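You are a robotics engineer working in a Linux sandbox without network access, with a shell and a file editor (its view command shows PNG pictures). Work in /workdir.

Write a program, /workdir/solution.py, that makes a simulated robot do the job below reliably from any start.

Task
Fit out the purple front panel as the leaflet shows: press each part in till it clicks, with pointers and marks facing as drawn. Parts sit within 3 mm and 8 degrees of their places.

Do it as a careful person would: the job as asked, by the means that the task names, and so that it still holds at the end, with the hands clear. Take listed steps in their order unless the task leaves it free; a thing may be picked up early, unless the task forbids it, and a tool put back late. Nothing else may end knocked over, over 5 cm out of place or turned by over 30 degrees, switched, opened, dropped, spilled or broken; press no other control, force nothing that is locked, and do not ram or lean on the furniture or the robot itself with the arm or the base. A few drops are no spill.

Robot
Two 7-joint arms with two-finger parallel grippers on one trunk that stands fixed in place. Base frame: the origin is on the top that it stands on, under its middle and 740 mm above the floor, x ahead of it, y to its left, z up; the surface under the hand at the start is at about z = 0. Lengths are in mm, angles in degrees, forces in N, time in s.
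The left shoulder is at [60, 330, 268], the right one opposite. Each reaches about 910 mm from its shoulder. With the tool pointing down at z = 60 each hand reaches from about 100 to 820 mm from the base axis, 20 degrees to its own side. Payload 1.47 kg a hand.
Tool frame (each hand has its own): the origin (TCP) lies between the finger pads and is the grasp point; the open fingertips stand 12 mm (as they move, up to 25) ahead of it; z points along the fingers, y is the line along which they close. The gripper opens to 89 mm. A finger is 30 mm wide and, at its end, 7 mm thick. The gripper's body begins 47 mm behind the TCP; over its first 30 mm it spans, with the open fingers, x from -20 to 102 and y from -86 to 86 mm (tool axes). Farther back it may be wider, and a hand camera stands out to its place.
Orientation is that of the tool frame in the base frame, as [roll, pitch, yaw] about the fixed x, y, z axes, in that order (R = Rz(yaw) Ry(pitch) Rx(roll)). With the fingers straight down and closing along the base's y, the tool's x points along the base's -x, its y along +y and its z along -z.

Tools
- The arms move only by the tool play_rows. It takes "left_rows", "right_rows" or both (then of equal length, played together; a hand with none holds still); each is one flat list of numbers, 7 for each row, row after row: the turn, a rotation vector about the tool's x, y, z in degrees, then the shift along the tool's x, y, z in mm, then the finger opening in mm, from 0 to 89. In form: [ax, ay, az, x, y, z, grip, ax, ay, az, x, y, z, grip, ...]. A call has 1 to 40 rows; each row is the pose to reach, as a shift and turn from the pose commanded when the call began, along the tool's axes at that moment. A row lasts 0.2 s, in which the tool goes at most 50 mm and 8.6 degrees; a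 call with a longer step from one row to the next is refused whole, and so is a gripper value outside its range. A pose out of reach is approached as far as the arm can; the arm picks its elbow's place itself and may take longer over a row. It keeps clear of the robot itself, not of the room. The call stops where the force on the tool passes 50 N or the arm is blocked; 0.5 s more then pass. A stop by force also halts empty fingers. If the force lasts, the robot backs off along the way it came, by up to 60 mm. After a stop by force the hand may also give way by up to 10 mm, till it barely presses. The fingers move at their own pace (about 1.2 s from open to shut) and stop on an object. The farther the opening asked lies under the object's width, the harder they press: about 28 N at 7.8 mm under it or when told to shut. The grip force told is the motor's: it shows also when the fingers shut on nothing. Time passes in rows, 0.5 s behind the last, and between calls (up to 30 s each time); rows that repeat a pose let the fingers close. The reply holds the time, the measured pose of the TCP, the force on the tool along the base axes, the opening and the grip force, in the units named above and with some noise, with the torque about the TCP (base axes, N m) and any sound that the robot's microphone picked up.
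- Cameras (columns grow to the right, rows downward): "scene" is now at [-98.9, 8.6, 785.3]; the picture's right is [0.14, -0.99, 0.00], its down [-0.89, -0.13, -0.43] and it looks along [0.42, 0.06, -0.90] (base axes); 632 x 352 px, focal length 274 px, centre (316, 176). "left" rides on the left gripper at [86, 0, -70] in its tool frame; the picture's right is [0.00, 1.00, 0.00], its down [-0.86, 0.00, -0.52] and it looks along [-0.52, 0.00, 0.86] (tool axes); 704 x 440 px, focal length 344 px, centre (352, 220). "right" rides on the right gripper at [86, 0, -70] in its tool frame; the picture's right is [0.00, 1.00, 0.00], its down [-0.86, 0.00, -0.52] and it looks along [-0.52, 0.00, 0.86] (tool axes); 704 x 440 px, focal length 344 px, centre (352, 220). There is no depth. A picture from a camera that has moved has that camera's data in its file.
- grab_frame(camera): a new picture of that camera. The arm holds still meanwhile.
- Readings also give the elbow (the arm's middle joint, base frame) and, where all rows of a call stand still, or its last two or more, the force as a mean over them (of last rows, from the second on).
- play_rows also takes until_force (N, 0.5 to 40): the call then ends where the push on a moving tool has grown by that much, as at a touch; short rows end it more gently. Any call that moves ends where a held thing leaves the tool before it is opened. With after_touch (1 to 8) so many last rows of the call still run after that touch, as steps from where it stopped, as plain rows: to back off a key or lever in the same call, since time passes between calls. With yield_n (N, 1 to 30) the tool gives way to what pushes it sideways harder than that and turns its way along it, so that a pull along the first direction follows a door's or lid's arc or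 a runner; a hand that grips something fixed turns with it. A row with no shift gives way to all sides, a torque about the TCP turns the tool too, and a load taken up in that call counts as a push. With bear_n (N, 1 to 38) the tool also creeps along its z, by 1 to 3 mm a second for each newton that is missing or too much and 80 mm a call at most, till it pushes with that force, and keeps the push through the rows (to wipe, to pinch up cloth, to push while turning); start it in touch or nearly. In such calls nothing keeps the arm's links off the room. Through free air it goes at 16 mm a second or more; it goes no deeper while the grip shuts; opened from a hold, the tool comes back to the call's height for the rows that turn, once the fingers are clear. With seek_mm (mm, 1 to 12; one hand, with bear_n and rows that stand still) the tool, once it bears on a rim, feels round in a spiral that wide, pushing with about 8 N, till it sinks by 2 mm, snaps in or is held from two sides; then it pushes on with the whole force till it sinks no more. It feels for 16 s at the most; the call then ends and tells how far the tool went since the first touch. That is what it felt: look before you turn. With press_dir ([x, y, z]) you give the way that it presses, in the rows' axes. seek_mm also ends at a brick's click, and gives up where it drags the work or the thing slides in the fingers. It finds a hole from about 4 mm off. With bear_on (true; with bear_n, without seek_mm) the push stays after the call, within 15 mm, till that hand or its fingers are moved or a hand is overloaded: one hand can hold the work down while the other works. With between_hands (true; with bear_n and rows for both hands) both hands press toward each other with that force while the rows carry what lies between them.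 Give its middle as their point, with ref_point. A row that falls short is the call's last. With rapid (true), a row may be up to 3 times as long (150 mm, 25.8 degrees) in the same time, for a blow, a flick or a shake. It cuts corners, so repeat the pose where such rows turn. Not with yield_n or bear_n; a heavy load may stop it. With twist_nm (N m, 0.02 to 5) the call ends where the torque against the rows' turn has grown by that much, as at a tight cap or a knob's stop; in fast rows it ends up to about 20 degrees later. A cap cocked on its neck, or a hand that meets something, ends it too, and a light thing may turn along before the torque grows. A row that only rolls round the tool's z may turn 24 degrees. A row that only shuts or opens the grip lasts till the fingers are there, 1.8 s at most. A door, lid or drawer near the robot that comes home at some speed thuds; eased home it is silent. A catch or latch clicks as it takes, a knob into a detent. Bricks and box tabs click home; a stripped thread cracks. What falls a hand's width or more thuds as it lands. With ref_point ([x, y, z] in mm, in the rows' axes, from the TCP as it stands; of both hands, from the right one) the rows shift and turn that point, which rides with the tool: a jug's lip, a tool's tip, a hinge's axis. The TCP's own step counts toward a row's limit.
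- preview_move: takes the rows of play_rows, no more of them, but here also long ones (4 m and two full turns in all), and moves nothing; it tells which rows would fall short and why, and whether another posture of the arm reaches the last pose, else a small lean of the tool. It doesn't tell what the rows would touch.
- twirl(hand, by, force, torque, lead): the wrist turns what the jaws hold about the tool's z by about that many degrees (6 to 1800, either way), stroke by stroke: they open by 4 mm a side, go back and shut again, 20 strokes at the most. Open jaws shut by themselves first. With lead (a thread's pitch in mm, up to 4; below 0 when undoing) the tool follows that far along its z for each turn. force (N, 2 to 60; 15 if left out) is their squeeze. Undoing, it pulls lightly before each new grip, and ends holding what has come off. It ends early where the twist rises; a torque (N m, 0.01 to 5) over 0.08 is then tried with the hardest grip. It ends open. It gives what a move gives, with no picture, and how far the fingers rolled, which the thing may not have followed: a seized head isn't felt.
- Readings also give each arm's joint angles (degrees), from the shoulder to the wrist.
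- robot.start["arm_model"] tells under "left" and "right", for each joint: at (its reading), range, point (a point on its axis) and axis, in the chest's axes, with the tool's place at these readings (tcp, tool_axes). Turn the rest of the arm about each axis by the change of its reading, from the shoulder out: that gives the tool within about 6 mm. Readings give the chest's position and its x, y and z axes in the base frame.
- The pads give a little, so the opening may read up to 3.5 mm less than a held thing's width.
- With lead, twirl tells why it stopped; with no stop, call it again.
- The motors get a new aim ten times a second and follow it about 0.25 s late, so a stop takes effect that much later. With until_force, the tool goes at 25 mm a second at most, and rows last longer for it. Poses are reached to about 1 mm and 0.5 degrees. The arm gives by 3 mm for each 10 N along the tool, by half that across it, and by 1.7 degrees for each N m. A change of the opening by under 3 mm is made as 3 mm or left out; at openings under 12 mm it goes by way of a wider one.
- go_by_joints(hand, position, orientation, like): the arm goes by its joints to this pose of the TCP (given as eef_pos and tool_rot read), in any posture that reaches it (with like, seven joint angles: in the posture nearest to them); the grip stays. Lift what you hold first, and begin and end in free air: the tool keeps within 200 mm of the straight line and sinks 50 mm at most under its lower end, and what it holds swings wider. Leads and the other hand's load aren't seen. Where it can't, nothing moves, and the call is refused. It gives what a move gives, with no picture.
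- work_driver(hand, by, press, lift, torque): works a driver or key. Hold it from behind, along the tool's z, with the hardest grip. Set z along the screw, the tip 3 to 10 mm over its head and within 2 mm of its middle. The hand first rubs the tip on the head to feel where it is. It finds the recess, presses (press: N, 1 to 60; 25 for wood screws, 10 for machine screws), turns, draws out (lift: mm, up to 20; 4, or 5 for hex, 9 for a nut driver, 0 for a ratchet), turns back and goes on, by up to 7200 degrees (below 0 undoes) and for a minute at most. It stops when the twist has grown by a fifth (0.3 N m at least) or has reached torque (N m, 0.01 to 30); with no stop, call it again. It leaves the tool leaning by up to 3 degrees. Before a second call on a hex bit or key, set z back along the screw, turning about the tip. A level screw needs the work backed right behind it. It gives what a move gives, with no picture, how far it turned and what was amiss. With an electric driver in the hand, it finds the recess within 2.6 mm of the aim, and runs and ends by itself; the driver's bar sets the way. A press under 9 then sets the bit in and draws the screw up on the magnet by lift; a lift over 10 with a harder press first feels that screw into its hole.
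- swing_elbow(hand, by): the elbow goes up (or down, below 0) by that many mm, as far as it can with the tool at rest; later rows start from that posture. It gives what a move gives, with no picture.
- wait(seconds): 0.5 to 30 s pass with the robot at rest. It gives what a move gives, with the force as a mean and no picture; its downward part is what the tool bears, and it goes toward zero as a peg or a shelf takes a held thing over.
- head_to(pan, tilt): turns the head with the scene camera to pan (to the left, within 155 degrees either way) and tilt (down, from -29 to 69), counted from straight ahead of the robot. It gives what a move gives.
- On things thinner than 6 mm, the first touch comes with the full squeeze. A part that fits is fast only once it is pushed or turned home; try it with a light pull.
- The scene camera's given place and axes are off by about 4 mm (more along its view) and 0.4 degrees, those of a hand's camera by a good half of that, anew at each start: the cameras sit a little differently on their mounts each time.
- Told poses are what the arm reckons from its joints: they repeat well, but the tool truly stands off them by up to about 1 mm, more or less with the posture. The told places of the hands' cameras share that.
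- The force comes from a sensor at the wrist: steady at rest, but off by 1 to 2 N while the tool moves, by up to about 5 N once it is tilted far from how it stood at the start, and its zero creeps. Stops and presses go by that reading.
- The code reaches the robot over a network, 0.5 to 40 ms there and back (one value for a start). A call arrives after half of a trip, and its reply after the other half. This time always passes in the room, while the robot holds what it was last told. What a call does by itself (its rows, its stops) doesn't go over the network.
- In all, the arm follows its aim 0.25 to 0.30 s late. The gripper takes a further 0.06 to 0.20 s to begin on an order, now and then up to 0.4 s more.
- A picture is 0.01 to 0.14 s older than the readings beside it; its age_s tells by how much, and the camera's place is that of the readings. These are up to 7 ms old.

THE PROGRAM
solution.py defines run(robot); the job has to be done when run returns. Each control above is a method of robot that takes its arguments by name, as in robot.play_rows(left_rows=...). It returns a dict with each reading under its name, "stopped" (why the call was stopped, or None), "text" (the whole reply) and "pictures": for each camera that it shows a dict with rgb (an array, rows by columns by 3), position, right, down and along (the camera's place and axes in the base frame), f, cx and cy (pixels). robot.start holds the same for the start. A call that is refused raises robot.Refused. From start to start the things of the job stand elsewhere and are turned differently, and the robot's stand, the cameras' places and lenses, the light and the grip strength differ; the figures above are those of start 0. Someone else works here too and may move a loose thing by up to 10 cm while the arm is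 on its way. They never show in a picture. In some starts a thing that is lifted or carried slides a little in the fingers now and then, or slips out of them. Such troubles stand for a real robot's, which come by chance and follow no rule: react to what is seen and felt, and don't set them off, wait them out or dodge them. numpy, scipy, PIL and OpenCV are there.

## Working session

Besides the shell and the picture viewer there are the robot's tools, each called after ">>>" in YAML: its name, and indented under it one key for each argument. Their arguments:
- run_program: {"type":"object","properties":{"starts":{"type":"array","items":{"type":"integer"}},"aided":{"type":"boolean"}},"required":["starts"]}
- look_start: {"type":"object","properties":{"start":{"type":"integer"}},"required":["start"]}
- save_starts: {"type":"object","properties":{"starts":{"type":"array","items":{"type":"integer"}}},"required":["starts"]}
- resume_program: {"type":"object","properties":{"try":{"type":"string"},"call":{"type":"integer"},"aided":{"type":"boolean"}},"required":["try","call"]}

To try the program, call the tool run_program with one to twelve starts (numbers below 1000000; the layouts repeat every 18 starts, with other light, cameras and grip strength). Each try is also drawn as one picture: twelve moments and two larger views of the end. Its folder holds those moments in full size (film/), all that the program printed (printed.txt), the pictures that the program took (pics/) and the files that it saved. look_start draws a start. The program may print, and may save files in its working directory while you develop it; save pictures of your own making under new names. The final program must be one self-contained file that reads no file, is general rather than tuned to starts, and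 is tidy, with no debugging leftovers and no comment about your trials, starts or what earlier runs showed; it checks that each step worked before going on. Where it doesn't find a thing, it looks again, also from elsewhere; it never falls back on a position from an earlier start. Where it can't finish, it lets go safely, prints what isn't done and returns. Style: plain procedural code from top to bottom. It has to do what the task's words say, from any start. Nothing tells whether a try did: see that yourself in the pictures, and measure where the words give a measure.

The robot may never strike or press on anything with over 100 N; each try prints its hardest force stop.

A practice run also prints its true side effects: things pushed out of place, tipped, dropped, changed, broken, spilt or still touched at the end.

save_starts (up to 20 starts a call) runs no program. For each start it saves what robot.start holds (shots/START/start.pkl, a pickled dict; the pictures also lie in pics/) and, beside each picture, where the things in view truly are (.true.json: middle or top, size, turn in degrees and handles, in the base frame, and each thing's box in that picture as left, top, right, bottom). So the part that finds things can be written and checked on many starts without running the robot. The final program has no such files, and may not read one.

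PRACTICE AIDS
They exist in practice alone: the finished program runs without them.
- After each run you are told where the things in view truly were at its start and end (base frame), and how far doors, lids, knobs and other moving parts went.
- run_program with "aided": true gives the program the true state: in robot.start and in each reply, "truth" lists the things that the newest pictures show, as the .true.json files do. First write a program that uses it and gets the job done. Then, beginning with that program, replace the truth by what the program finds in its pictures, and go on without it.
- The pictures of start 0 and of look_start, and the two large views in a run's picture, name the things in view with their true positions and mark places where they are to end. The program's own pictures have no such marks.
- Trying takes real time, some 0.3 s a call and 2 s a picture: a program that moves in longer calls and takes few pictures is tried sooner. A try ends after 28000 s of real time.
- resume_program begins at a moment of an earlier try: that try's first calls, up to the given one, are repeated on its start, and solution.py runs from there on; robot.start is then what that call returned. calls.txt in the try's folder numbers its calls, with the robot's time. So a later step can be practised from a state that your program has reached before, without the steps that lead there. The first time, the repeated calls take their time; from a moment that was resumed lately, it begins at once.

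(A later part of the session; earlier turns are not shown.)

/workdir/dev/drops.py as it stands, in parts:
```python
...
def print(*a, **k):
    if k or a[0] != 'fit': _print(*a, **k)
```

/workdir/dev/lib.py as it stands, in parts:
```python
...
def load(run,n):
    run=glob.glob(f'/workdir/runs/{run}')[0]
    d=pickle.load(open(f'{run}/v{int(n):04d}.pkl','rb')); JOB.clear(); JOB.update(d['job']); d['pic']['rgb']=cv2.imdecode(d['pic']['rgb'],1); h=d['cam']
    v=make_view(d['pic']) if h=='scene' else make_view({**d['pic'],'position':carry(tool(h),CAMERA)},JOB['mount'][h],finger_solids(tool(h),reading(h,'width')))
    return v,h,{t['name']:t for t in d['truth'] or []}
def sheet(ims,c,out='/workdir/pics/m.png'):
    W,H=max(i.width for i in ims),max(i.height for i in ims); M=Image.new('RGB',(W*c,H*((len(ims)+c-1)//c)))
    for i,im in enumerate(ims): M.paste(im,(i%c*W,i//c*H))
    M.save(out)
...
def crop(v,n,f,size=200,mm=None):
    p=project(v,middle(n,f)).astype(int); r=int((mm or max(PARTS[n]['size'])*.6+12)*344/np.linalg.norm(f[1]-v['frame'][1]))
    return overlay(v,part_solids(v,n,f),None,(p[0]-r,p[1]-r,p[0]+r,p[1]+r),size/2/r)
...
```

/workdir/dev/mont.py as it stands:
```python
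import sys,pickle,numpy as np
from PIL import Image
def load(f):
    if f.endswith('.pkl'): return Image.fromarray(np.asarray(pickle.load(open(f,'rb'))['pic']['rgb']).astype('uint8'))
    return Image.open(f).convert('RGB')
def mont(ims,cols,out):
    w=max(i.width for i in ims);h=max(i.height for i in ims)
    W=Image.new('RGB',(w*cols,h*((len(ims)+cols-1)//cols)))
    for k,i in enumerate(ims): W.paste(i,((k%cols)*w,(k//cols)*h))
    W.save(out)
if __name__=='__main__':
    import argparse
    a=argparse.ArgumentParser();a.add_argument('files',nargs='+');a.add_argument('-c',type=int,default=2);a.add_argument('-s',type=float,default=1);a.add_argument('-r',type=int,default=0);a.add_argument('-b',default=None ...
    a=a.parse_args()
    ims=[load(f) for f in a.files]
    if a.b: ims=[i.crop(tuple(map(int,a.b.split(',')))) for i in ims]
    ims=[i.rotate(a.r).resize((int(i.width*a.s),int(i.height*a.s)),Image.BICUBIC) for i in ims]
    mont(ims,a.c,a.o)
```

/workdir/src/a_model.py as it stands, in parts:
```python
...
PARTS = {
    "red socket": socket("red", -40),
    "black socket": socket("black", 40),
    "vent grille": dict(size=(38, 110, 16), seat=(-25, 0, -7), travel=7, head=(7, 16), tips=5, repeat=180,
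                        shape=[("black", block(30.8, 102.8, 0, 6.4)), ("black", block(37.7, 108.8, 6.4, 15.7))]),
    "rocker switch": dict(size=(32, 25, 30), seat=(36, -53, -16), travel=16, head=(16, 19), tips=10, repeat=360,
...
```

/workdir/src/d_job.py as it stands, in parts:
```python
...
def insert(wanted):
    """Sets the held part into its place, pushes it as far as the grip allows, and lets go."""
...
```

View /workdir/runs/029_start316/film.png

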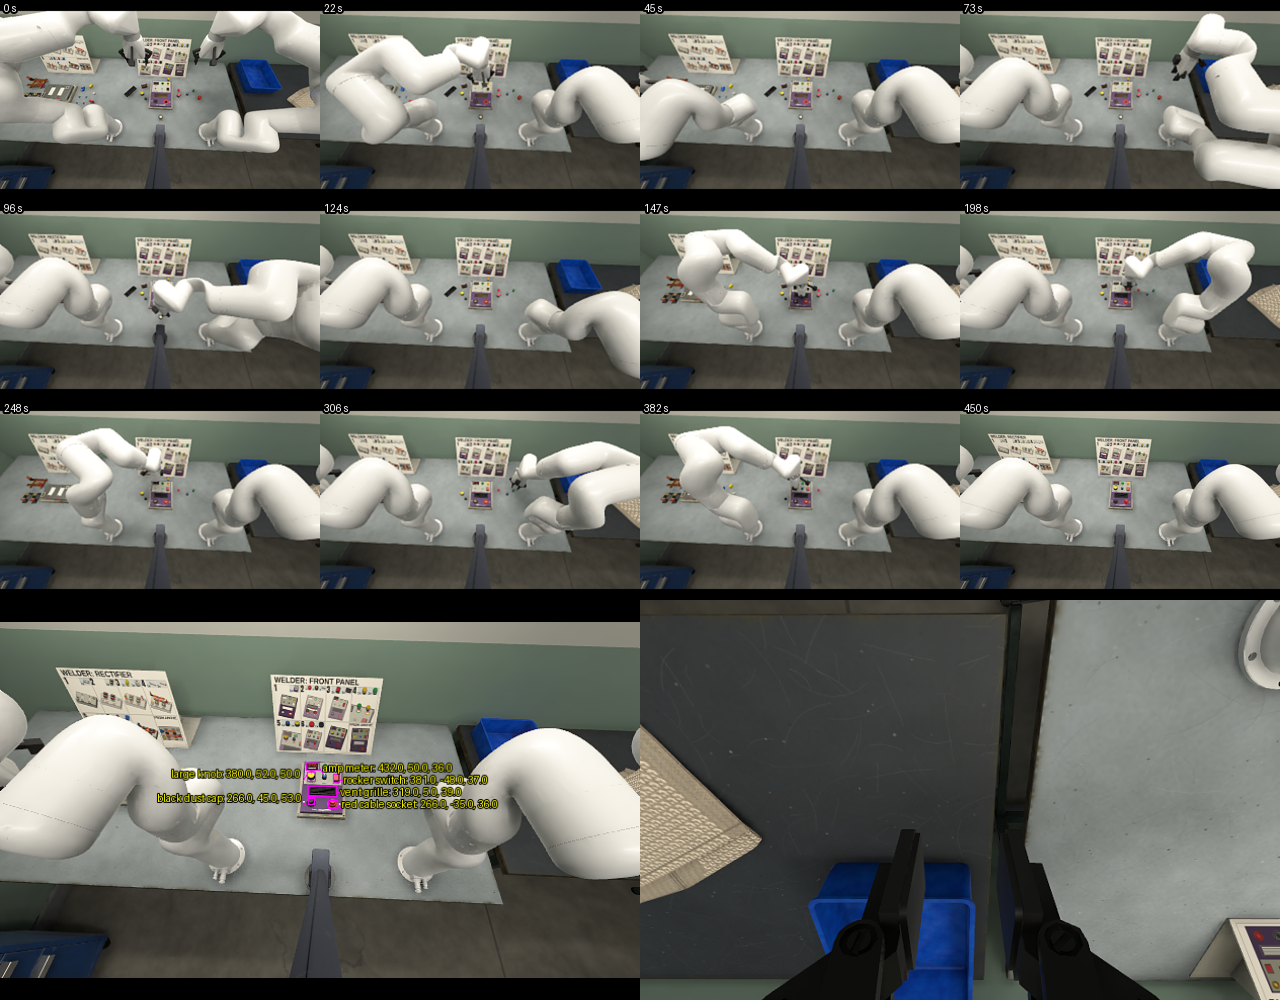

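```bash
cd /workdir; cat > dev/endcheck.py <<'E'
import sys; sys.path.insert(0,'/workdir/dev')
from lib import *
from PIL import ImageDraw
for n in ('yellow lamp','green lamp','small knob','red cap'): print(n,{k:v for k,v in PARTS[n].items() if k in('size','place','seat','at','goal')}, list(PARTS[n].keys()))
for r in sorted(glob.glob('/workdir/runs/02[89]_start*')):
    fs=sorted(glob.glob(r+'/pics/*_left.png')+glob.glob(r+'/pics/*_right.png'),key=lambda f:int(os.path.basename(f).split('_')[0]))
    print(r[-3:],[(os.path.basename(f)[:-4],[round(x) for x in json.load(open(f[:-4]+'.json'))['position']]) for f in fs[-3:]])
E
python3 dev/endcheck.py
```

```text
yellow lamp {'size': (19.4, 19.4, 28), 'seat': (90, -53, -14)} ['size', 'seat', 'travel', 'head', 'tips', 'repeat', 'shape']
green lamp {'size': (19.4, 19.4, 28), 'seat': (90, -8, -14)} ['size', 'seat', 'travel', 'head', 'tips', 'repeat', 'shape']
small knob {'size': (20, 20, 19), 'seat': (36, -6, 1.6)} ['size', 'seat', 'travel', 'head', 'tips', 'repeat', 'shape']
red cap {'size': (21, 21, 20), 'seat': (-79, -40, 5)} ['size', 'seat', 'travel', 'head', 'tips', 'repeat', 'shape']
300 [('383_left', [442, 98, 143]), ('387_left', [443, 98, 106]), ('391_left', [222, -28, 172])]
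301 [('361_right', [292, -208, 143]), ('367_right', [292, -207, 106]), ('370_right', [341, 0, 172])]
302 [('521_left', [228, 111, 143]), ('525_left', [228, 111, 107]), ('528_left', [309, -30, 172])]
303 [('388_left', [338, 182, 143]), ('395_left', [338, 181, 107]), ('398_left', [310, -30, 173])]
304 [('344_left', [434, 70, 142]), ('348_left', [433, 70, 107]), ('351_left', [265, -42, 172])]
305 [('385_left', [374, 372, 143]), ('389_left', [374, 374, 107]), ('393_left', [303, 96, 172])]
306 [('389_left', [384, 215, 143]), ('394_left', [383, 216, 106]), ('397_left', [339, 86, 173])]
307 [('415_left', [481, 350, 143]), ('419_left', [480, 349, 107]), ('422_left', [307, 119, 173])]
308 [('393_right', [311, 61, 143]), ('397_right', [311, 60, 106]), ('400_right', [82, -55, 172])]
309 [('494_left', [445, 267, 143]), ('501_left', [444, 266, 106]), ('504_left', [341, -12, 171])]
310 [('404_left', [287, 528, 144]), ('408_left', [288, 528, 106]), ('412_left', [352, 147, 174])]
311 [('458_right', [132, -27, 142]), ('462_right', [131, -26, 106]), ('465_right', [261, 69, 173])]
312 [('466_left', [318, 441, 143]), ('470_left', [318, 441, 107]), ('473_left', [309, 117, 173])]
313 [('396_left', [264, 137, 142]), ('400_left', [264, 138, 107]), ('403_left', [222, -30, 172])]
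314 [('492_left', [365, 288, 143]), ('497_left', [366, 289, 106]), ('501_left', [238, 3, 173])]
315 [('399_right', [259, 56, 142]), ('403_right', [259, 54, 106]), ('406_right', [339, 1, 172])]
316 [('369_left', [299, 41, 143]), ('374_left', [299, 40, 107]), ('377_left', [264, -41, 173])]
317 [('401_left', [418, 279, 143]), ('406_left', [417, 279, 106]), ('409_left', [224, -28, 174])]
```

```bash
cd /workdir; cat > dev/endcheck.py <<'E'
import glob,os,json,numpy as np
from PIL import Image,ImageDraw
def proj(j,p):
    d=np.array(p,float)-j['position']; z=d@j['along']
    return np.array([j['cx']+j['f']*(d@j['right'])/z,j['cy']+j['f']*(d@j['down'])/z]),z
ims=[]
for r in sorted(glob.glob('/workdir/runs/02[89]_start*')):
    fs=sorted(glob.glob(r+'/pics/*_left.png')+glob.glob(r+'/pics/*_right.png'),key=lambda f:int(os.path.basename(f).split('_')[0]))
    im=Image.open(fs[-1]).convert('RGB').resize((528,330)); ImageDraw.Draw(im).text((4,4),r[-3:]+' '+os.path.basename(fs[-1]),fill=(255,255,0)); ims.append(im)
for k in (0,1):
    M=Image.new('RGB',(528*3,330*3))
    for i,im in enumerate(ims[9*k:9*k+9]): M.paste(im,(i%3*528,i//3*330))
    M.save(f'/workdir/pics/end{k}.png')
E
python3 dev/endcheck.py; grep -n "^def run" -A60 solution.py | tail -70
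```

```text
1619:def run(robot):
1620-    JOB.clear()
1621-    JOB.update({"robot": robot, "reading": robot.start, "heard": {"snap": 0, "pop": 0}, "held": None,
1622-                "at work": set(), "grip": dict.fromkeys(SIDE, OPEN), "mount": dict.fromkeys(SIDE, np.zeros(6)),
1623-                "loose": {}, "last seen": {}, "tumbled": set(), "grips tried": [], "pressed": set(), "fitted": []})
1624-    ready = all(attempt(3, park, hand) for hand in SIDE) and attempt(2, find_workplace)
1625-    for name in PARTS:
1626-        ready = ready and attempt(20, fit, name)
1627-    if JOB["held"]:
1628-        attempt(4, put_aside)
1629-    for hand in list(JOB["at work"]):
1630-        attempt(3, park, hand)
1631-    missing = [name for name in PARTS if name not in JOB["fitted"]]
1632-    print("Not fitted: " + ", ".join(missing) if missing else "All parts have clicked into their places.")
```

View /workdir/pics/end0.png

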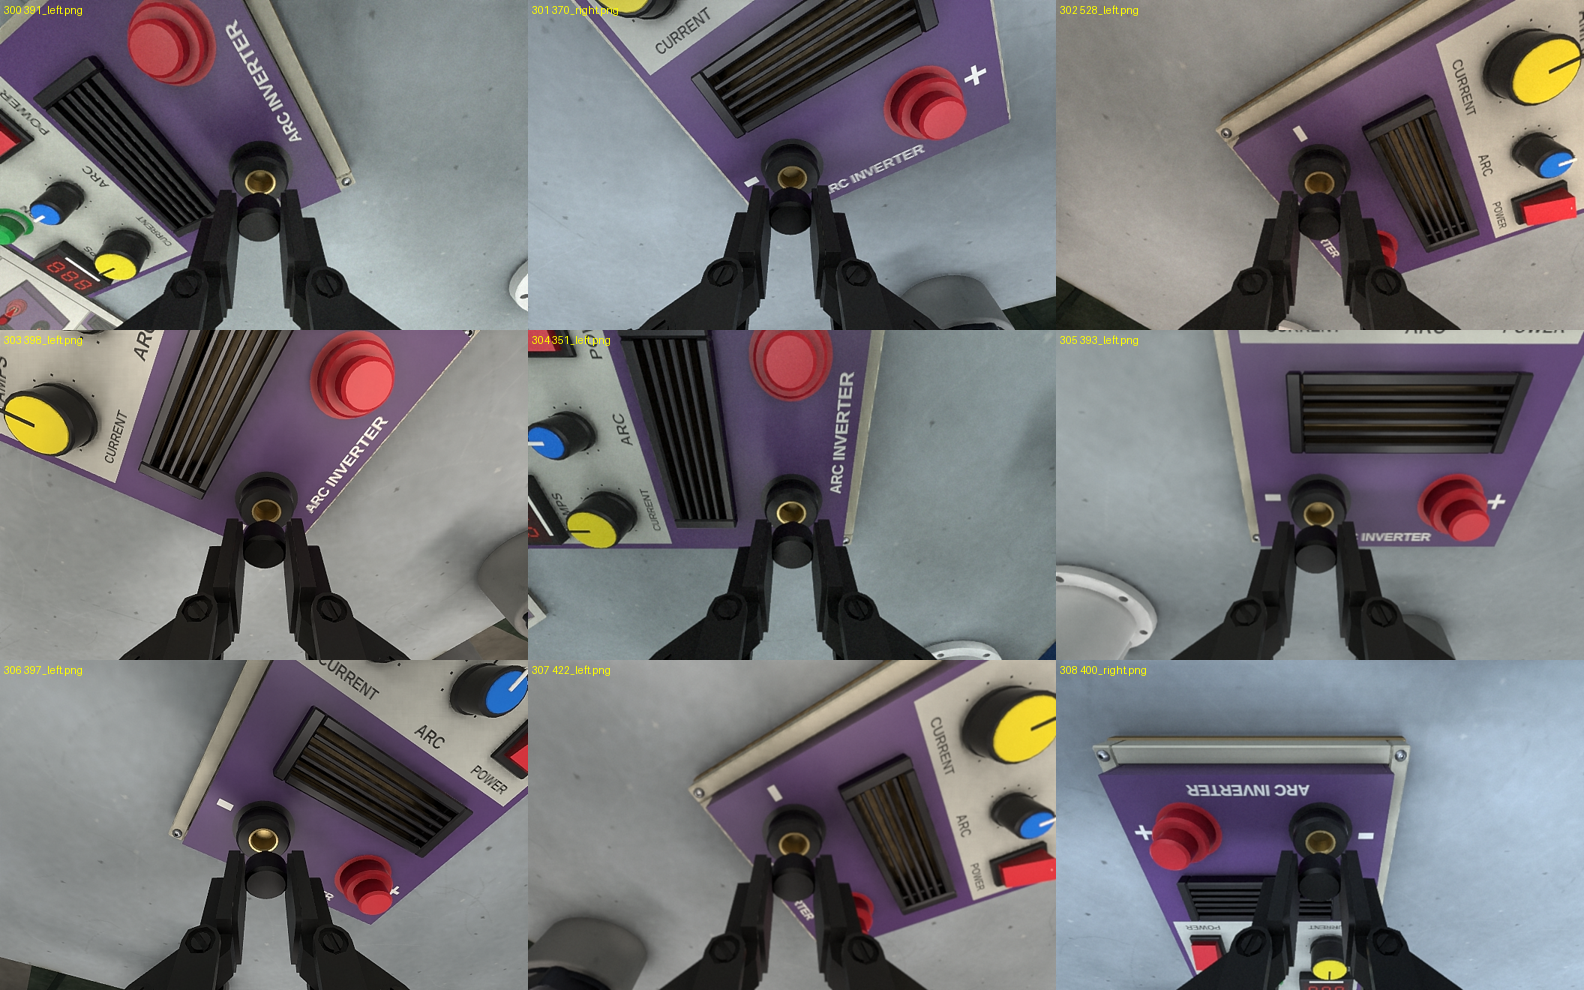

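View /workdir/pics/end1.png

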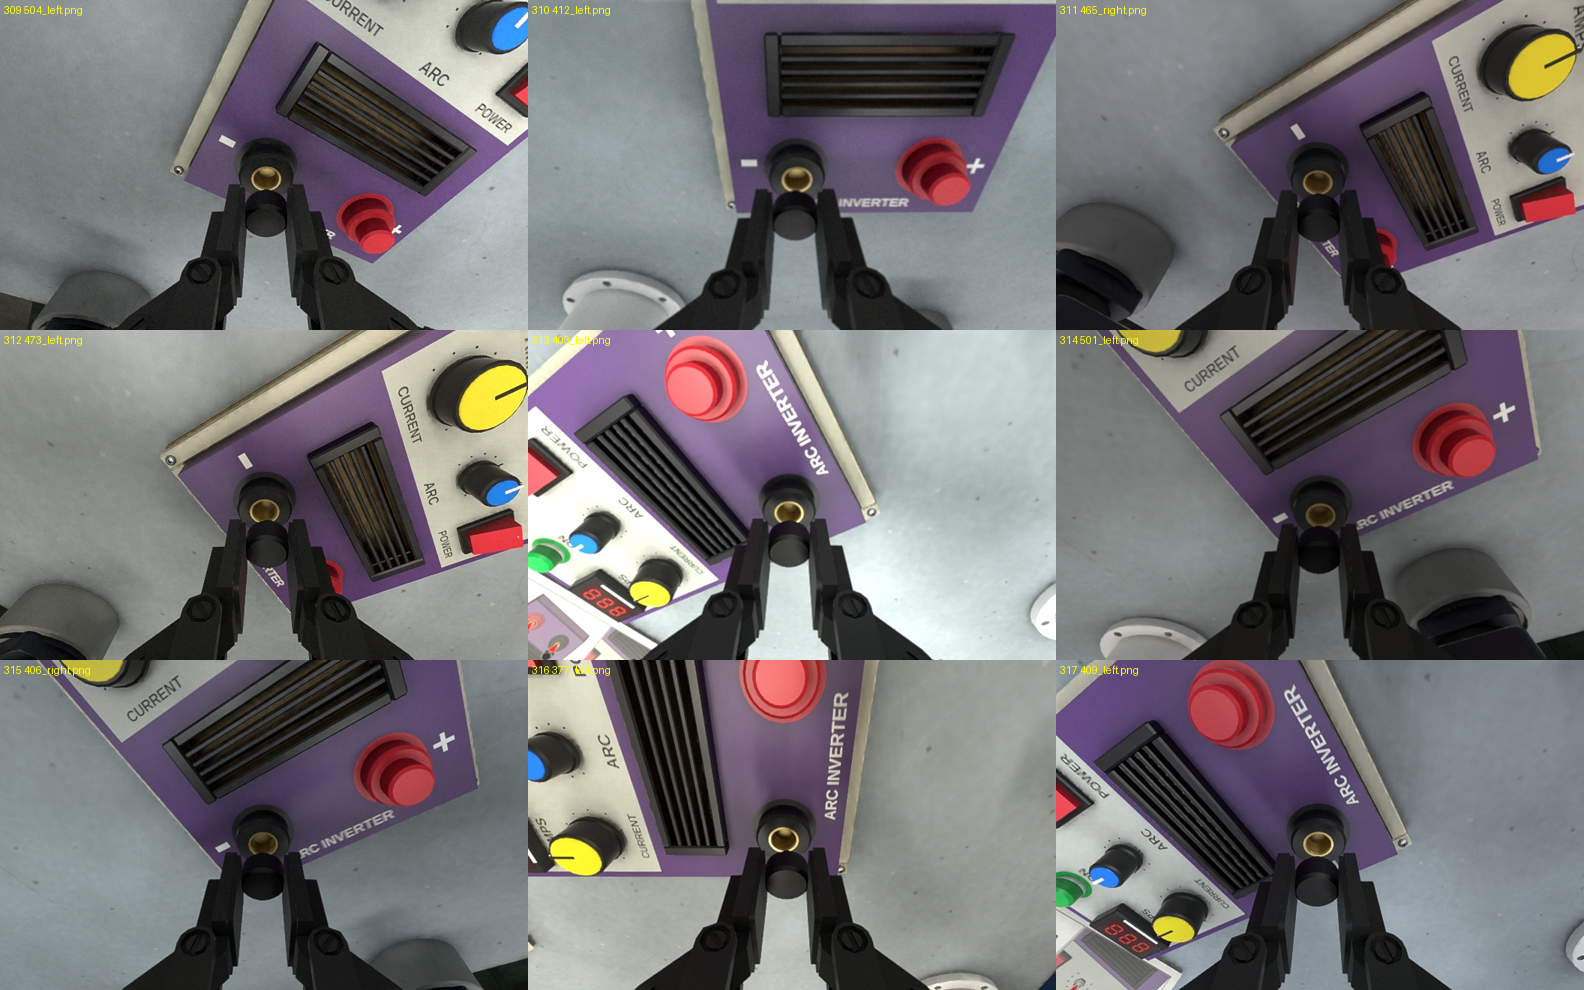

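```bash
cd /workdir; cat > dev/endcheck.py <<'E'
import sys; sys.path.insert(0,'/workdir/dev')
from lib import *
from PIL import ImageDraw
def proj(j,p):
    d=np.array(p,float)-j['position']; z=d@j['along']
    return np.array([j['cx']+j['f']*(d@j['right'])/z,j['cy']+j['f']*(d@j['down'])/z]),z
def panel(start):
    for s in range(200,260):
        if s%18==start%18:
            for f in glob.glob(f'/workdir/shots/{s}/**/*.true.json',recursive=True):
                T=json.load(open(f)); T=T if isinstance(T,list) else T.get('things',T)
                for t in T:
                    if t['name']=='front panel': return t['centre'][:2]
print(PARTS['yellow lamp']['shape']); print(PARTS['small knob']['shape'])
want={'yellow lamp':(90,-53,52,lambda c:c[0]>1.3*c[2] and c[1]>1.2*c[2]),'green lamp':(90,-8,52,lambda c:c[1]>1.25*c[0]),'small knob':(36,-6,59.5,lambda c:c[2]>1.2*c[0])}
ims=[]
for r in sorted(glob.glob('/workdir/runs/02[89]_start*')):
    px,py=panel(int(r[-3:]))
    fs=sorted(glob.glob(r+'/pics/*_left.png')+glob.glob(r+'/pics/*_right.png'),key=lambda f:-int(os.path.basename(f).split('_')[0]))
    for n,(dx,dy,z,ok) in want.items():
        P=np.array([px+dx,py+dy,z]); got=Image.new('RGB',(170,170))
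        for f in fs[:22]:
            j=json.load(open(f[:-4]+'.json')); p,d=proj(j,P)
            if d<30 or not(12<p[0]<692 and 12<p[1]<428): continue
            im=Image.open(f).convert('RGB'); a=np.array(im).astype(float); q=p.astype(int)
            if not ok(np.median(a[q[1]-6:q[1]+7,q[0]-6:q[0]+7].reshape(-1,3),0)): continue
            c,_=proj(j,P-(0,0,7)); R=int(22*j['f']/d); b=(int(c[0])-R,int(c[1])-R); s=170/2/R
            got=im.crop((*b,b[0]+2*R,b[1]+2*R)).resize((170,170),Image.BICUBIC); D=ImageDraw.Draw(got)
            for t in np.arange(0,6.28,.2):
                u=(proj(j,P+(3*np.cos(t),3*np.sin(t),0))[0]-b)*s; D.point(tuple(u),fill=(255,0,255)); D.point(tuple(u+1),fill=(255,0,255))
                u=(proj(j,(P[0]+9.7*np.cos(t),P[1]+9.7*np.sin(t),39 if 'lamp' in n else 40.5))[0]-b)*s; D.point(tuple(u),fill=(255,0,0)); D.point(tuple(u+1),fill=(255,0,0))
            D.rectangle((0,0,110,12),fill=0); D.text((2,0),r[-3:]+' '+os.path.basename(f)[:-4],fill=(255,255,0)); break
        else: print(r[-3:],n,'not in view')
        ims.append(got)
sheet(ims,9)
E
python3 dev/endcheck.py
```

```text
[('black', array([[ 7.  ,  0.  ,  0.  ],
       [ 6.87,  1.37,  0.  ],
       [ 6.47,  2.68,  0.  ],
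       [ 5.82,  3.89,  0.  ],
       [ 4.95,  4.95,  0.  ],
       [ 3.89,  5.82,  0.  ],
       [ 2.68,  6.47,  0.  ],
       [ 1.37,  6.87,  0.  ],
       [ 0.  ,  7.  ,  0.  ],
       [-1.37,  6.87,  0.  ],
       [-2.68,  6.47,  0.  ],
       [-3.89,  5.82,  0.  ],
       [-4.95,  4.95,  0.  ],
       [-5.82,  3.89,  0.  ],
       [-6.47,  2.68,  0.  ],
       [-6.87,  1.37,  0.  ],
       [-7.  ,  0.  ,  0.  ],
       [-6.87, -1.37,  0.  ],
       [-6.47, -2.68,  0.  ],
       [-5.82, -3.89,  0.  ],
       [-4.95, -4.95,  0.  ],
       [-3.89, -5.82,  0.  ],
       [-2.68, -6.47,  0.  ],
       [-1.37, -6.87,  0.  ],
       [-0.  , -7.  ,  0.  ],
       [ 1.37, -6.87,  0.  ],
       [ 2.68, -6.47,  0.  ],
       [ 3.89, -5.82,  0.  ],
       [ 4.95, -4.95,  0.  ],
       [ 5.82, -3.89,  0.  ],
       [ 6.47, -2.68,  0.  ],
       [ 6.87, -1.37,  0.  ],
       [ 7.  ,  0.  , 13.  ],
       [ 6.87,  1.37, 13.  ],
       [ 6.47,  2.68, 13.  ],
       [ 5.82,  3.89, 13.  ],
       [ 4.95,  4.95, 13.  ],
       [ 3.89,  5.82, 13.  ],
       [ 2.68,  6.47, 13.  ],
       [ 1.37,  6.87, 13.  ],
       [ 0.  ,  7.  , 13.  ],
       [-1.37,  6.87, 13.  ],
       [-2.68,  6.47, 13.  ],
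       [-3.89,  5.82, 13.  ],
       [-4.95,  4.95, 13.  ],
       [-5.82,  3.89, 13.  ],
       [-6.47,  2.68, 13.  ],
       [-6.87,  1.37, 13.  ],
       [-7.  ,  0.  , 13.  ],
       [-6.87, -1.37, 13.  ],
       [-6.47, -2.68, 13.  ],
       [-5.82, -3.89, 13.  ],
       [-4.95, -4.95, 13.  ],
       [-3.89, -5.82, 13.  ],
       [-2.68, -6.47, 13.  ],
       [-1.37, -6.87, 13.  ],
       [-0.  , -7.  , 13.  ],
       [ 1.37, -6.87, 13.  ],
       [ 2.68, -6.47, 13.  ],
       [ 3.89, -5.82, 13.  ],
       [ 4.95, -4.95, 13.  ],
       [ 5.82, -3.89, 13.  ],
       [ 6.47, -2.68, 13.  ],
       [ 6.87, -1.37, 13.  ],
       [ 7.  ,  0.  , 13.  ],
       [ 6.87,  1.37, 13.  ],
       [ 6.47,  2.68, 13.  ],
       [ 5.82,  3.89, 13.  ],
       [ 4.95,  4.95, 13.  ],
       [ 3.89,  5.82, 13.  ],
       [ 2.68,  6.47, 13.  ],
       [ 1.37,  6.87, 13.  ],
       [ 0.  ,  7.  , 13.  ],
       [-1.37,  6.87, 13.  ],
       [-2.68,  6.47, 13.  ],
       [-3.89,  5.82, 13.  ],
       [-4.95,  4.95, 13.  ],
       [-5.82,  3.89, 13.  ],
       [-6.47,  2.68, 13.  ],
       [-6.87,  1.37, 13.  ],
       [-7.  ,  0.  , 13.  ],
       [-6.87, -1.37, 13.  ],
       [-6.47, -2.68, 13.  ],
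       [-5.82, -3.89, 13.  ],
       [-4.95, -4.95, 13.  ],
       [-3.89, -5.82, 13.  ],
       [-2.68, -6.47, 13.  ],
       [-1.37, -6.87, 13.  ],
       [-0.  , -7.  , 13.  ],
       [ 1.37, -6.87, 13.  ],
       [ 2.68, -6.47, 13.  ],
       [ 3.89, -5.82, 13.  ],
       [ 4.95, -4.95, 13.  ],
       [ 5.82, -3.89, 13.  ],
       [ 6.47, -2.68, 13.  ],
       [ 6.87, -1.37, 13.  ]])), ('steel', array([[ 9.7 ,  0.  , 13.  ],
       [ 9.51,  1.89, 13.  ],
       [ 8.96,  3.71, 13.  ],
       [ 8.07,  5.39, 13.  ],
       [ 6.86,  6.86, 13.  ],
       [ 5.39,  8.07, 13.  ],
       [ 3.71,  8.96, 13.  ],
       [ 1.89,  9.51, 13.  ],
       [ 0.  ,  9.7 , 13.  ],
       [-1.89,  9.51, 13.  ],
       [-3.71,  8.96, 13.  ],
       [-5.39,  8.07, 13.  ],
       [-6.86,  6.86, 13.  ],
       [-8.07,  5.39, 13.  ],
       [-8.96,  3.71, 13.  ],
       [-9.51,  1.89, 13.  ],
       [-9.7 ,  0.  , 13.  ],
       [-9.51, -1.89, 13.  ],
       [-8.96, -3.71, 13.  ],
       [-8.07, -5.39, 13.  ],
       [-6.86, -6.86, 13.  ],
       [-5.39, -8.07, 13.  ],
       [-3.71, -8.96, 13.  ],
       [-1.89, -9.51, 13.  ],
       [-0.  , -9.7 , 13.  ],
       [ 1.89, -9.51, 13.  ],
       [ 3.71, -8.96, 13.  ],
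       [ 5.39, -8.07, 13.  ],
       [ 6.86, -6.86, 13.  ],
       [ 8.07, -5.39, 13.  ],
       [ 8.96, -3.71, 13.  ],
       [ 9.51, -1.89, 13.  ],
       [ 9.7 ,  0.  , 16.6 ],
       [ 9.51,  1.89, 16.6 ],
       [ 8.96,  3.71, 16.6 ],
       [ 8.07,  5.39, 16.6 ],
       [ 6.86,  6.86, 16.6 ],
       [ 5.39,  8.07, 16.6 ],
       [ 3.71,  8.96, 16.6 ],
       [ 1.89,  9.51, 16.6 ],
       [ 0.  ,  9.7 , 16.6 ],
       [-1.89,  9.51, 16.6 ],
       [-3.71,  8.96, 16.6 ],
       [-5.39,  8.07, 16.6 ],
       [-6.86,  6.86, 16.6 ],
       [-8.07,  5.39, 16.6 ],
       [-8.96,  3.71, 16.6 ],
       [-9.51,  1.89, 16.6 ],
       [-9.7 ,  0.  , 16.6 ],
       [-9.51, -1.89, 16.6 ],
       [-8.96, -3.71, 16.6 ],
       [-8.07, -5.39, 16.6 ],
       [-6.86, -6.86, 16.6 ],
       [-5.39, -8.07, 16.6 ],
       [-3.71, -8.96, 16.6 ],
       [-1.89, -9.51, 16.6 ],
       [-0.  , -9.7 , 16.6 ],
       [ 1.89, -9.51, 16.6 ],
       [ 3.71, -8.96, 16.6 ],
       [ 5.39, -8.07, 16.6 ],
       [ 6.86, -6.86, 16.6 ],
       [ 8.07, -5.39, 16.6 ],
       [ 8.96, -3.71, 16.6 ],
       [ 9.51, -1.89, 16.6 ],
       [ 9.7 ,  0.  , 16.6 ],
       [ 9.51,  1.89, 16.6 ],
       [ 8.96,  3.71, 16.6 ],
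       [ 8.07,  5.39, 16.6 ],
       [ 6.86,  6.86, 16.6 ],
       [ 5.39,  8.07, 16.6 ],
       [ 3.71,  8.96, 16.6 ],
       [ 1.89,  9.51, 16.6 ],
       [ 0.  ,  9.7 , 16.6 ],
       [-1.89,  9.51, 16.6 ],
       [-3.71,  8.96, 16.6 ],
       [-5.39,  8.07, 16.6 ],
       [-6.86,  6.86, 16.6 ],
       [-8.07,  5.39, 16.6 ],
       [-8.96,  3.71, 16.6 ],
       [-9.51,  1.89, 16.6 ],
       [-9.7 ,  0.  , 16.6 ],
       [-9.51, -1.89, 16.6 ],
       [-8.96, -3.71, 16.6 ],
       [-8.07, -5.39, 16.6 ],
       [-6.86, -6.86, 16.6 ],
       [-5.39, -8.07, 16.6 ],
       [-3.71, -8.96, 16.6 ],
       [-1.89, -9.51, 16.6 ],
       [-0.  , -9.7 , 16.6 ],
       [ 1.89, -9.51, 16.6 ],
       [ 3.71, -8.96, 16.6 ],
       [ 5.39, -8.07, 16.6 ],
       [ 6.86, -6.86, 16.6 ],
       [ 8.07, -5.39, 16.6 ],
       [ 8.96, -3.71, 16.6 ],
       [ 9.51, -1.89, 16.6 ]])), ('yellow', array([[ 9.2 ,  0.  , 16.6 ],
       [ 9.02,  1.79, 16.6 ],
       [ 8.5 ,  3.52, 16.6 ],
       [ 7.65,  5.11, 16.6 ],
       [ 6.51,  6.51, 16.6 ],
       [ 5.11,  7.65, 16.6 ],
       [ 3.52,  8.5 , 16.6 ],
       [ 1.79,  9.02, 16.6 ],
       [ 0.  ,  9.2 , 16.6 ],
       [-1.79,  9.02, 16.6 ],
       [-3.52,  8.5 , 16.6 ],
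       [-5.11,  7.65, 16.6 ],
       [-6.51,  6.51, 16.6 ],
       [-7.65,  5.11, 16.6 ],
       [-8.5 ,  3.52, 16.6 ],
       [-9.02,  1.79, 16.6 ],
       [-9.2 ,  0.  , 16.6 ],
       [-9.02, -1.79, 16.6 ],
       [-8.5 , -3.52, 16.6 ],
       [-7.65, -5.11, 16.6 ],
       [-6.51, -6.51, 16.6 ],
       [-5.11, -7.65, 16.6 ],
       [-3.52, -8.5 , 16.6 ],
       [-1.79, -9.02, 16.6 ],
       [-0.  , -9.2 , 16.6 ],
       [ 1.79, -9.02, 16.6 ],
       [ 3.52, -8.5 , 16.6 ],
       [ 5.11, -7.65, 16.6 ],
       [ 6.51, -6.51, 16.6 ],
       [ 7.65, -5.11, 16.6 ],
       [ 8.5 , -3.52, 16.6 ],
       [ 9.02, -1.79, 16.6 ],
       [ 9.2 ,  0.  , 24.4 ],
       [ 9.02,  1.79, 24.4 ],
       [ 8.5 ,  3.52, 24.4 ],
       [ 7.65,  5.11, 24.4 ],
       [ 6.51,  6.51, 24.4 ],
       [ 5.11,  7.65, 24.4 ],
       [ 3.52,  8.5 , 24.4 ],
       [ 1.79,  9.02, 24.4 ],
       [ 0.  ,  9.2 , 24.4 ],
       [-1.79,  9.02, 24.4 ],
       [-3.52,  8.5 , 24.4 ],
       [-5.11,  7.65, 24.4 ],
       [-6.51,  6.51, 24.4 ],
       [-7.65,  5.11, 24.4 ],
       [-8.5 ,  3.52, 24.4 ],
       [-9.02,  1.79, 24.4 ],
       [-9.2 ,  0.  , 24.4 ],
       [-9.02, -1.79, 24.4 ],
       [-8.5 , -3.52, 24.4 ],
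       [-7.65, -5.11, 24.4 ],
       [-6.51, -6.51, 24.4 ],
       [-5.11, -7.65, 24.4 ],
       [-3.52, -8.5 , 24.4 ],
       [-1.79, -9.02, 24.4 ],
       [-0.  , -9.2 , 24.4 ],
       [ 1.79, -9.02, 24.4 ],
       [ 3.52, -8.5 , 24.4 ],
       [ 5.11, -7.65, 24.4 ],
       [ 6.51, -6.51, 24.4 ],
       [ 7.65, -5.11, 24.4 ],
       [ 8.5 , -3.52, 24.4 ],
       [ 9.02, -1.79, 24.4 ],
       [ 9.2 ,  0.  , 24.4 ],
       [ 9.02,  1.79, 24.4 ],
       [ 8.5 ,  3.52, 24.4 ],
       [ 7.65,  5.11, 24.4 ],
       [ 6.51,  6.51, 24.4 ],
       [ 5.11,  7.65, 24.4 ],
       [ 3.52,  8.5 , 24.4 ],
       [ 1.79,  9.02, 24.4 ],
       [ 0.  ,  9.2 , 24.4 ],
       [-1.79,  9.02, 24.4 ],
       [-3.52,  8.5 , 24.4 ],
       [-5.11,  7.65, 24.4 ],
       [-6.51,  6.51, 24.4 ],
       [-7.65,  5.11, 24.4 ],
       [-8.5 ,  3.52, 24.4 ],
       [-9.02,  1.79, 24.4 ],
       [-9.2 ,  0.  , 24.4 ],
       [-9.02, -1.79, 24.4 ],
       [-8.5 , -3.52, 24.4 ],
       [-7.65, -5.11, 24.4 ],
       [-6.51, -6.51, 24.4 ],
       [-5.11, -7.65, 24.4 ],
       [-3.52, -8.5 , 24.4 ],
       [-1.79, -9.02, 24.4 ],
       [-0.  , -9.2 , 24.4 ],
       [ 1.79, -9.02, 24.4 ],
       [ 3.52, -8.5 , 24.4 ],
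       [ 5.11, -7.65, 24.4 ],
       [ 6.51, -6.51, 24.4 ],
       [ 7.65, -5.11, 24.4 ],
       [ 8.5 , -3.52, 24.4 ],
       [ 9.02, -1.79, 24.4 ],
       [ 6.6 ,  0.  , 27.2 ],
       [ 6.47,  1.29, 27.2 ],
       [ 6.1 ,  2.53, 27.2 ],
       [ 5.49,  3.67, 27.2 ],
       [ 4.67,  4.67, 27.2 ],
       [ 3.67,  5.49, 27.2 ],
       [ 2.53,  6.1 , 27.2 ],
       [ 1.29,  6.47, 27.2 ],
       [ 0.  ,  6.6 , 27.2 ],
       [-1.29,  6.47, 27.2 ],
       [-2.53,  6.1 , 27.2 ],
       [-3.67,  5.49, 27.2 ],
       [-4.67,  4.67, 27.2 ],
       [-5.49,  3.67, 27.2 ],
       [-6.1 ,  2.53, 27.2 ],
       [-6.47,  1.29, 27.2 ],
       [-6.6 ,  0.  , 27.2 ],
       [-6.47, -1.29, 27.2 ],
       [-6.1 , -2.53, 27.2 ],
       [-5.49, -3.67, 27.2 ],
       [-4.67, -4.67, 27.2 ],
       [-3.67, -5.49, 27.2 ],
       [-2.53, -6.1 , 27.2 ],
       [-1.29, -6.47, 27.2 ],
       [-0.  , -6.6 , 27.2 ],
       [ 1.29, -6.47, 27.2 ],
       [ 2.53, -6.1 , 27.2 ],
       [ 3.67, -5.49, 27.2 ],
       [ 4.67, -4.67, 27.2 ],
       [ 5.49, -3.67, 27.2 ],
       [ 6.1 , -2.53, 27.2 ],
       [ 6.47, -1.29, 27.2 ]]))]
[('black', array([[ 10.3 ,   0.  ,   0.  ],
       [ 10.1 ,   2.01,   0.  ],
       [  9.52,   3.94,   0.  ],
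       [  8.56,   5.72,   0.  ],
       [  7.28,   7.28,   0.  ],
       [  5.72,   8.56,   0.  ],
       [  3.94,   9.52,   0.  ],
       [  2.01,  10.1 ,   0.  ],
       [  0.  ,  10.3 ,   0.  ],
       [ -2.01,  10.1 ,   0.  ],
       [ -3.94,   9.52,   0.  ],
       [ -5.72,   8.56,   0.  ],
       [ -7.28,   7.28,   0.  ],
       [ -8.56,   5.72,   0.  ],
       [ -9.52,   3.94,   0.  ],
       [-10.1 ,   2.01,   0.  ],
       [-10.3 ,   0.  ,   0.  ],
       [-10.1 ,  -2.01,   0.  ],
       [ -9.52,  -3.94,   0.  ],
       [ -8.56,  -5.72,   0.  ],
       [ -7.28,  -7.28,   0.  ],
       [ -5.72,  -8.56,   0.  ],
       [ -3.94,  -9.52,   0.  ],
       [ -2.01, -10.1 ,   0.  ],
       [ -0.  , -10.3 ,   0.  ],
       [  2.01, -10.1 ,   0.  ],
       [  3.94,  -9.52,   0.  ],
       [  5.72,  -8.56,   0.  ],
       [  7.28,  -7.28,   0.  ],
       [  8.56,  -5.72,   0.  ],
       [  9.52,  -3.94,   0.  ],
       [ 10.1 ,  -2.01,   0.  ],
       [ 10.3 ,   0.  ,   3.  ],
       [ 10.1 ,   2.01,   3.  ],
       [  9.52,   3.94,   3.  ],
       [  8.56,   5.72,   3.  ],
       [  7.28,   7.28,   3.  ],
       [  5.72,   8.56,   3.  ],
       [  3.94,   9.52,   3.  ],
       [  2.01,  10.1 ,   3.  ],
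       [  0.  ,  10.3 ,   3.  ],
       [ -2.01,  10.1 ,   3.  ],
       [ -3.94,   9.52,   3.  ],
       [ -5.72,   8.56,   3.  ],
       [ -7.28,   7.28,   3.  ],
       [ -8.56,   5.72,   3.  ],
       [ -9.52,   3.94,   3.  ],
       [-10.1 ,   2.01,   3.  ],
       [-10.3 ,   0.  ,   3.  ],
       [-10.1 ,  -2.01,   3.  ],
       [ -9.52,  -3.94,   3.  ],
       [ -8.56,  -5.72,   3.  ],
       [ -7.28,  -7.28,   3.  ],
       [ -5.72,  -8.56,   3.  ],
       [ -3.94,  -9.52,   3.  ],
       [ -2.01, -10.1 ,   3.  ],
       [ -0.  , -10.3 ,   3.  ],
       [  2.01, -10.1 ,   3.  ],
       [  3.94,  -9.52,   3.  ],
       [  5.72,  -8.56,   3.  ],
       [  7.28,  -7.28,   3.  ],
       [  8.56,  -5.72,   3.  ],
       [  9.52,  -3.94,   3.  ],
       [ 10.1 ,  -2.01,   3.  ],
       [ 10.3 ,   0.  ,   3.  ],
       [ 10.1 ,   2.01,   3.  ],
       [  9.52,   3.94,   3.  ],
       [  8.56,   5.72,   3.  ],
       [  7.28,   7.28,   3.  ],
       [  5.72,   8.56,   3.  ],
       [  3.94,   9.52,   3.  ],
       [  2.01,  10.1 ,   3.  ],
       [  0.  ,  10.3 ,   3.  ],
       [ -2.01,  10.1 ,   3.  ],
       [ -3.94,   9.52,   3.  ],
       [ -5.72,   8.56,   3.  ],
       [ -7.28,   7.28,   3.  ],
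       [ -8.56,   5.72,   3.  ],
       [ -9.52,   3.94,   3.  ],
       [-10.1 ,   2.01,   3.  ],
       [-10.3 ,   0.  ,   3.  ],
       [-10.1 ,  -2.01,   3.  ],
       [ -9.52,  -3.94,   3.  ],
       [ -8.56,  -5.72,   3.  ],
       [ -7.28,  -7.28,   3.  ],
       [ -5.72,  -8.56,   3.  ],
       [ -3.94,  -9.52,   3.  ],
       [ -2.01, -10.1 ,   3.  ],
       [ -0.  , -10.3 ,   3.  ],
       [  2.01, -10.1 ,   3.  ],
       [  3.94,  -9.52,   3.  ],
       [  5.72,  -8.56,   3.  ],
       [  7.28,  -7.28,   3.  ],
       [  8.56,  -5.72,   3.  ],
       [  9.52,  -3.94,   3.  ],
       [ 10.1 ,  -2.01,   3.  ]])), ('black', array([[ 9.4 ,  0.  ,  3.  ],
       [ 9.22,  1.83,  3.  ],
       [ 8.68,  3.6 ,  3.  ],
       [ 7.82,  5.22,  3.  ],
       [ 6.65,  6.65,  3.  ],
       [ 5.22,  7.82,  3.  ],
       [ 3.6 ,  8.68,  3.  ],
       [ 1.83,  9.22,  3.  ],
       [ 0.  ,  9.4 ,  3.  ],
       [-1.83,  9.22,  3.  ],
       [-3.6 ,  8.68,  3.  ],
       [-5.22,  7.82,  3.  ],
       [-6.65,  6.65,  3.  ],
       [-7.82,  5.22,  3.  ],
       [-8.68,  3.6 ,  3.  ],
       [-9.22,  1.83,  3.  ],
       [-9.4 ,  0.  ,  3.  ],
       [-9.22, -1.83,  3.  ],
       [-8.68, -3.6 ,  3.  ],
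       [-7.82, -5.22,  3.  ],
       [-6.65, -6.65,  3.  ],
       [-5.22, -7.82,  3.  ],
       [-3.6 , -8.68,  3.  ],
       [-1.83, -9.22,  3.  ],
       [-0.  , -9.4 ,  3.  ],
       [ 1.83, -9.22,  3.  ],
       [ 3.6 , -8.68,  3.  ],
       [ 5.22, -7.82,  3.  ],
       [ 6.65, -6.65,  3.  ],
       [ 7.82, -5.22,  3.  ],
       [ 8.68, -3.6 ,  3.  ],
       [ 9.22, -1.83,  3.  ],
       [ 9.4 ,  0.  , 17.2 ],
       [ 9.22,  1.83, 17.2 ],
       [ 8.68,  3.6 , 17.2 ],
       [ 7.82,  5.22, 17.2 ],
       [ 6.65,  6.65, 17.2 ],
       [ 5.22,  7.82, 17.2 ],
       [ 3.6 ,  8.68, 17.2 ],
       [ 1.83,  9.22, 17.2 ],
       [ 0.  ,  9.4 , 17.2 ],
       [-1.83,  9.22, 17.2 ],
       [-3.6 ,  8.68, 17.2 ],
       [-5.22,  7.82, 17.2 ],
       [-6.65,  6.65, 17.2 ],
       [-7.82,  5.22, 17.2 ],
       [-8.68,  3.6 , 17.2 ],
       [-9.22,  1.83, 17.2 ],
       [-9.4 ,  0.  , 17.2 ],
       [-9.22, -1.83, 17.2 ],
       [-8.68, -3.6 , 17.2 ],
       [-7.82, -5.22, 17.2 ],
       [-6.65, -6.65, 17.2 ],
       [-5.22, -7.82, 17.2 ],
       [-3.6 , -8.68, 17.2 ],
       [-1.83, -9.22, 17.2 ],
       [-0.  , -9.4 , 17.2 ],
       [ 1.83, -9.22, 17.2 ],
       [ 3.6 , -8.68, 17.2 ],
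       [ 5.22, -7.82, 17.2 ],
       [ 6.65, -6.65, 17.2 ],
       [ 7.82, -5.22, 17.2 ],
       [ 8.68, -3.6 , 17.2 ],
       [ 9.22, -1.83, 17.2 ],
       [ 8.4 ,  0.  , 18.2 ],
       [ 8.24,  1.64, 18.2 ],
       [ 7.76,  3.21, 18.2 ],
       [ 6.98,  4.67, 18.2 ],
       [ 5.94,  5.94, 18.2 ],
       [ 4.67,  6.98, 18.2 ],
       [ 3.21,  7.76, 18.2 ],
       [ 1.64,  8.24, 18.2 ],
       [ 0.  ,  8.4 , 18.2 ],
       [-1.64,  8.24, 18.2 ],
       [-3.21,  7.76, 18.2 ],
       [-4.67,  6.98, 18.2 ],
       [-5.94,  5.94, 18.2 ],
       [-6.98,  4.67, 18.2 ],
       [-7.76,  3.21, 18.2 ],
       [-8.24,  1.64, 18.2 ],
       [-8.4 ,  0.  , 18.2 ],
       [-8.24, -1.64, 18.2 ],
       [-7.76, -3.21, 18.2 ],
       [-6.98, -4.67, 18.2 ],
       [-5.94, -5.94, 18.2 ],
       [-4.67, -6.98, 18.2 ],
       [-3.21, -7.76, 18.2 ],
       [-1.64, -8.24, 18.2 ],
       [-0.  , -8.4 , 18.2 ],
       [ 1.64, -8.24, 18.2 ],
       [ 3.21, -7.76, 18.2 ],
       [ 4.67, -6.98, 18.2 ],
       [ 5.94, -5.94, 18.2 ],
       [ 6.98, -4.67, 18.2 ],
       [ 7.76, -3.21, 18.2 ],
       [ 8.24, -1.64, 18.2 ]])), ('blue', array([[ 7.5 ,  0.  , 18.4 ],
       [ 7.36,  1.46, 18.4 ],
       [ 6.93,  2.87, 18.4 ],
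       [ 6.24,  4.17, 18.4 ],
       [ 5.3 ,  5.3 , 18.4 ],
       [ 4.17,  6.24, 18.4 ],
       [ 2.87,  6.93, 18.4 ],
       [ 1.46,  7.36, 18.4 ],
       [ 0.  ,  7.5 , 18.4 ],
       [-1.46,  7.36, 18.4 ],
       [-2.87,  6.93, 18.4 ],
       [-4.17,  6.24, 18.4 ],
       [-5.3 ,  5.3 , 18.4 ],
       [-6.24,  4.17, 18.4 ],
       [-6.93,  2.87, 18.4 ],
       [-7.36,  1.46, 18.4 ],
       [-7.5 ,  0.  , 18.4 ],
       [-7.36, -1.46, 18.4 ],
       [-6.93, -2.87, 18.4 ],
       [-6.24, -4.17, 18.4 ],
       [-5.3 , -5.3 , 18.4 ],
       [-4.17, -6.24, 18.4 ],
       [-2.87, -6.93, 18.4 ],
       [-1.46, -7.36, 18.4 ],
       [-0.  , -7.5 , 18.4 ],
       [ 1.46, -7.36, 18.4 ],
       [ 2.87, -6.93, 18.4 ],
       [ 4.17, -6.24, 18.4 ],
       [ 5.3 , -5.3 , 18.4 ],
       [ 6.24, -4.17, 18.4 ],
       [ 6.93, -2.87, 18.4 ],
       [ 7.36, -1.46, 18.4 ]])), ('white', array([[ 1.1, -0.9, 19. ],
       [ 1.1,  0.9, 19. ],
       [ 9.5, -0.9, 19. ],
       [ 9.5,  0.9, 19. ]]))]
302 yellow lamp not in view
309 yellow lamp not in view
```

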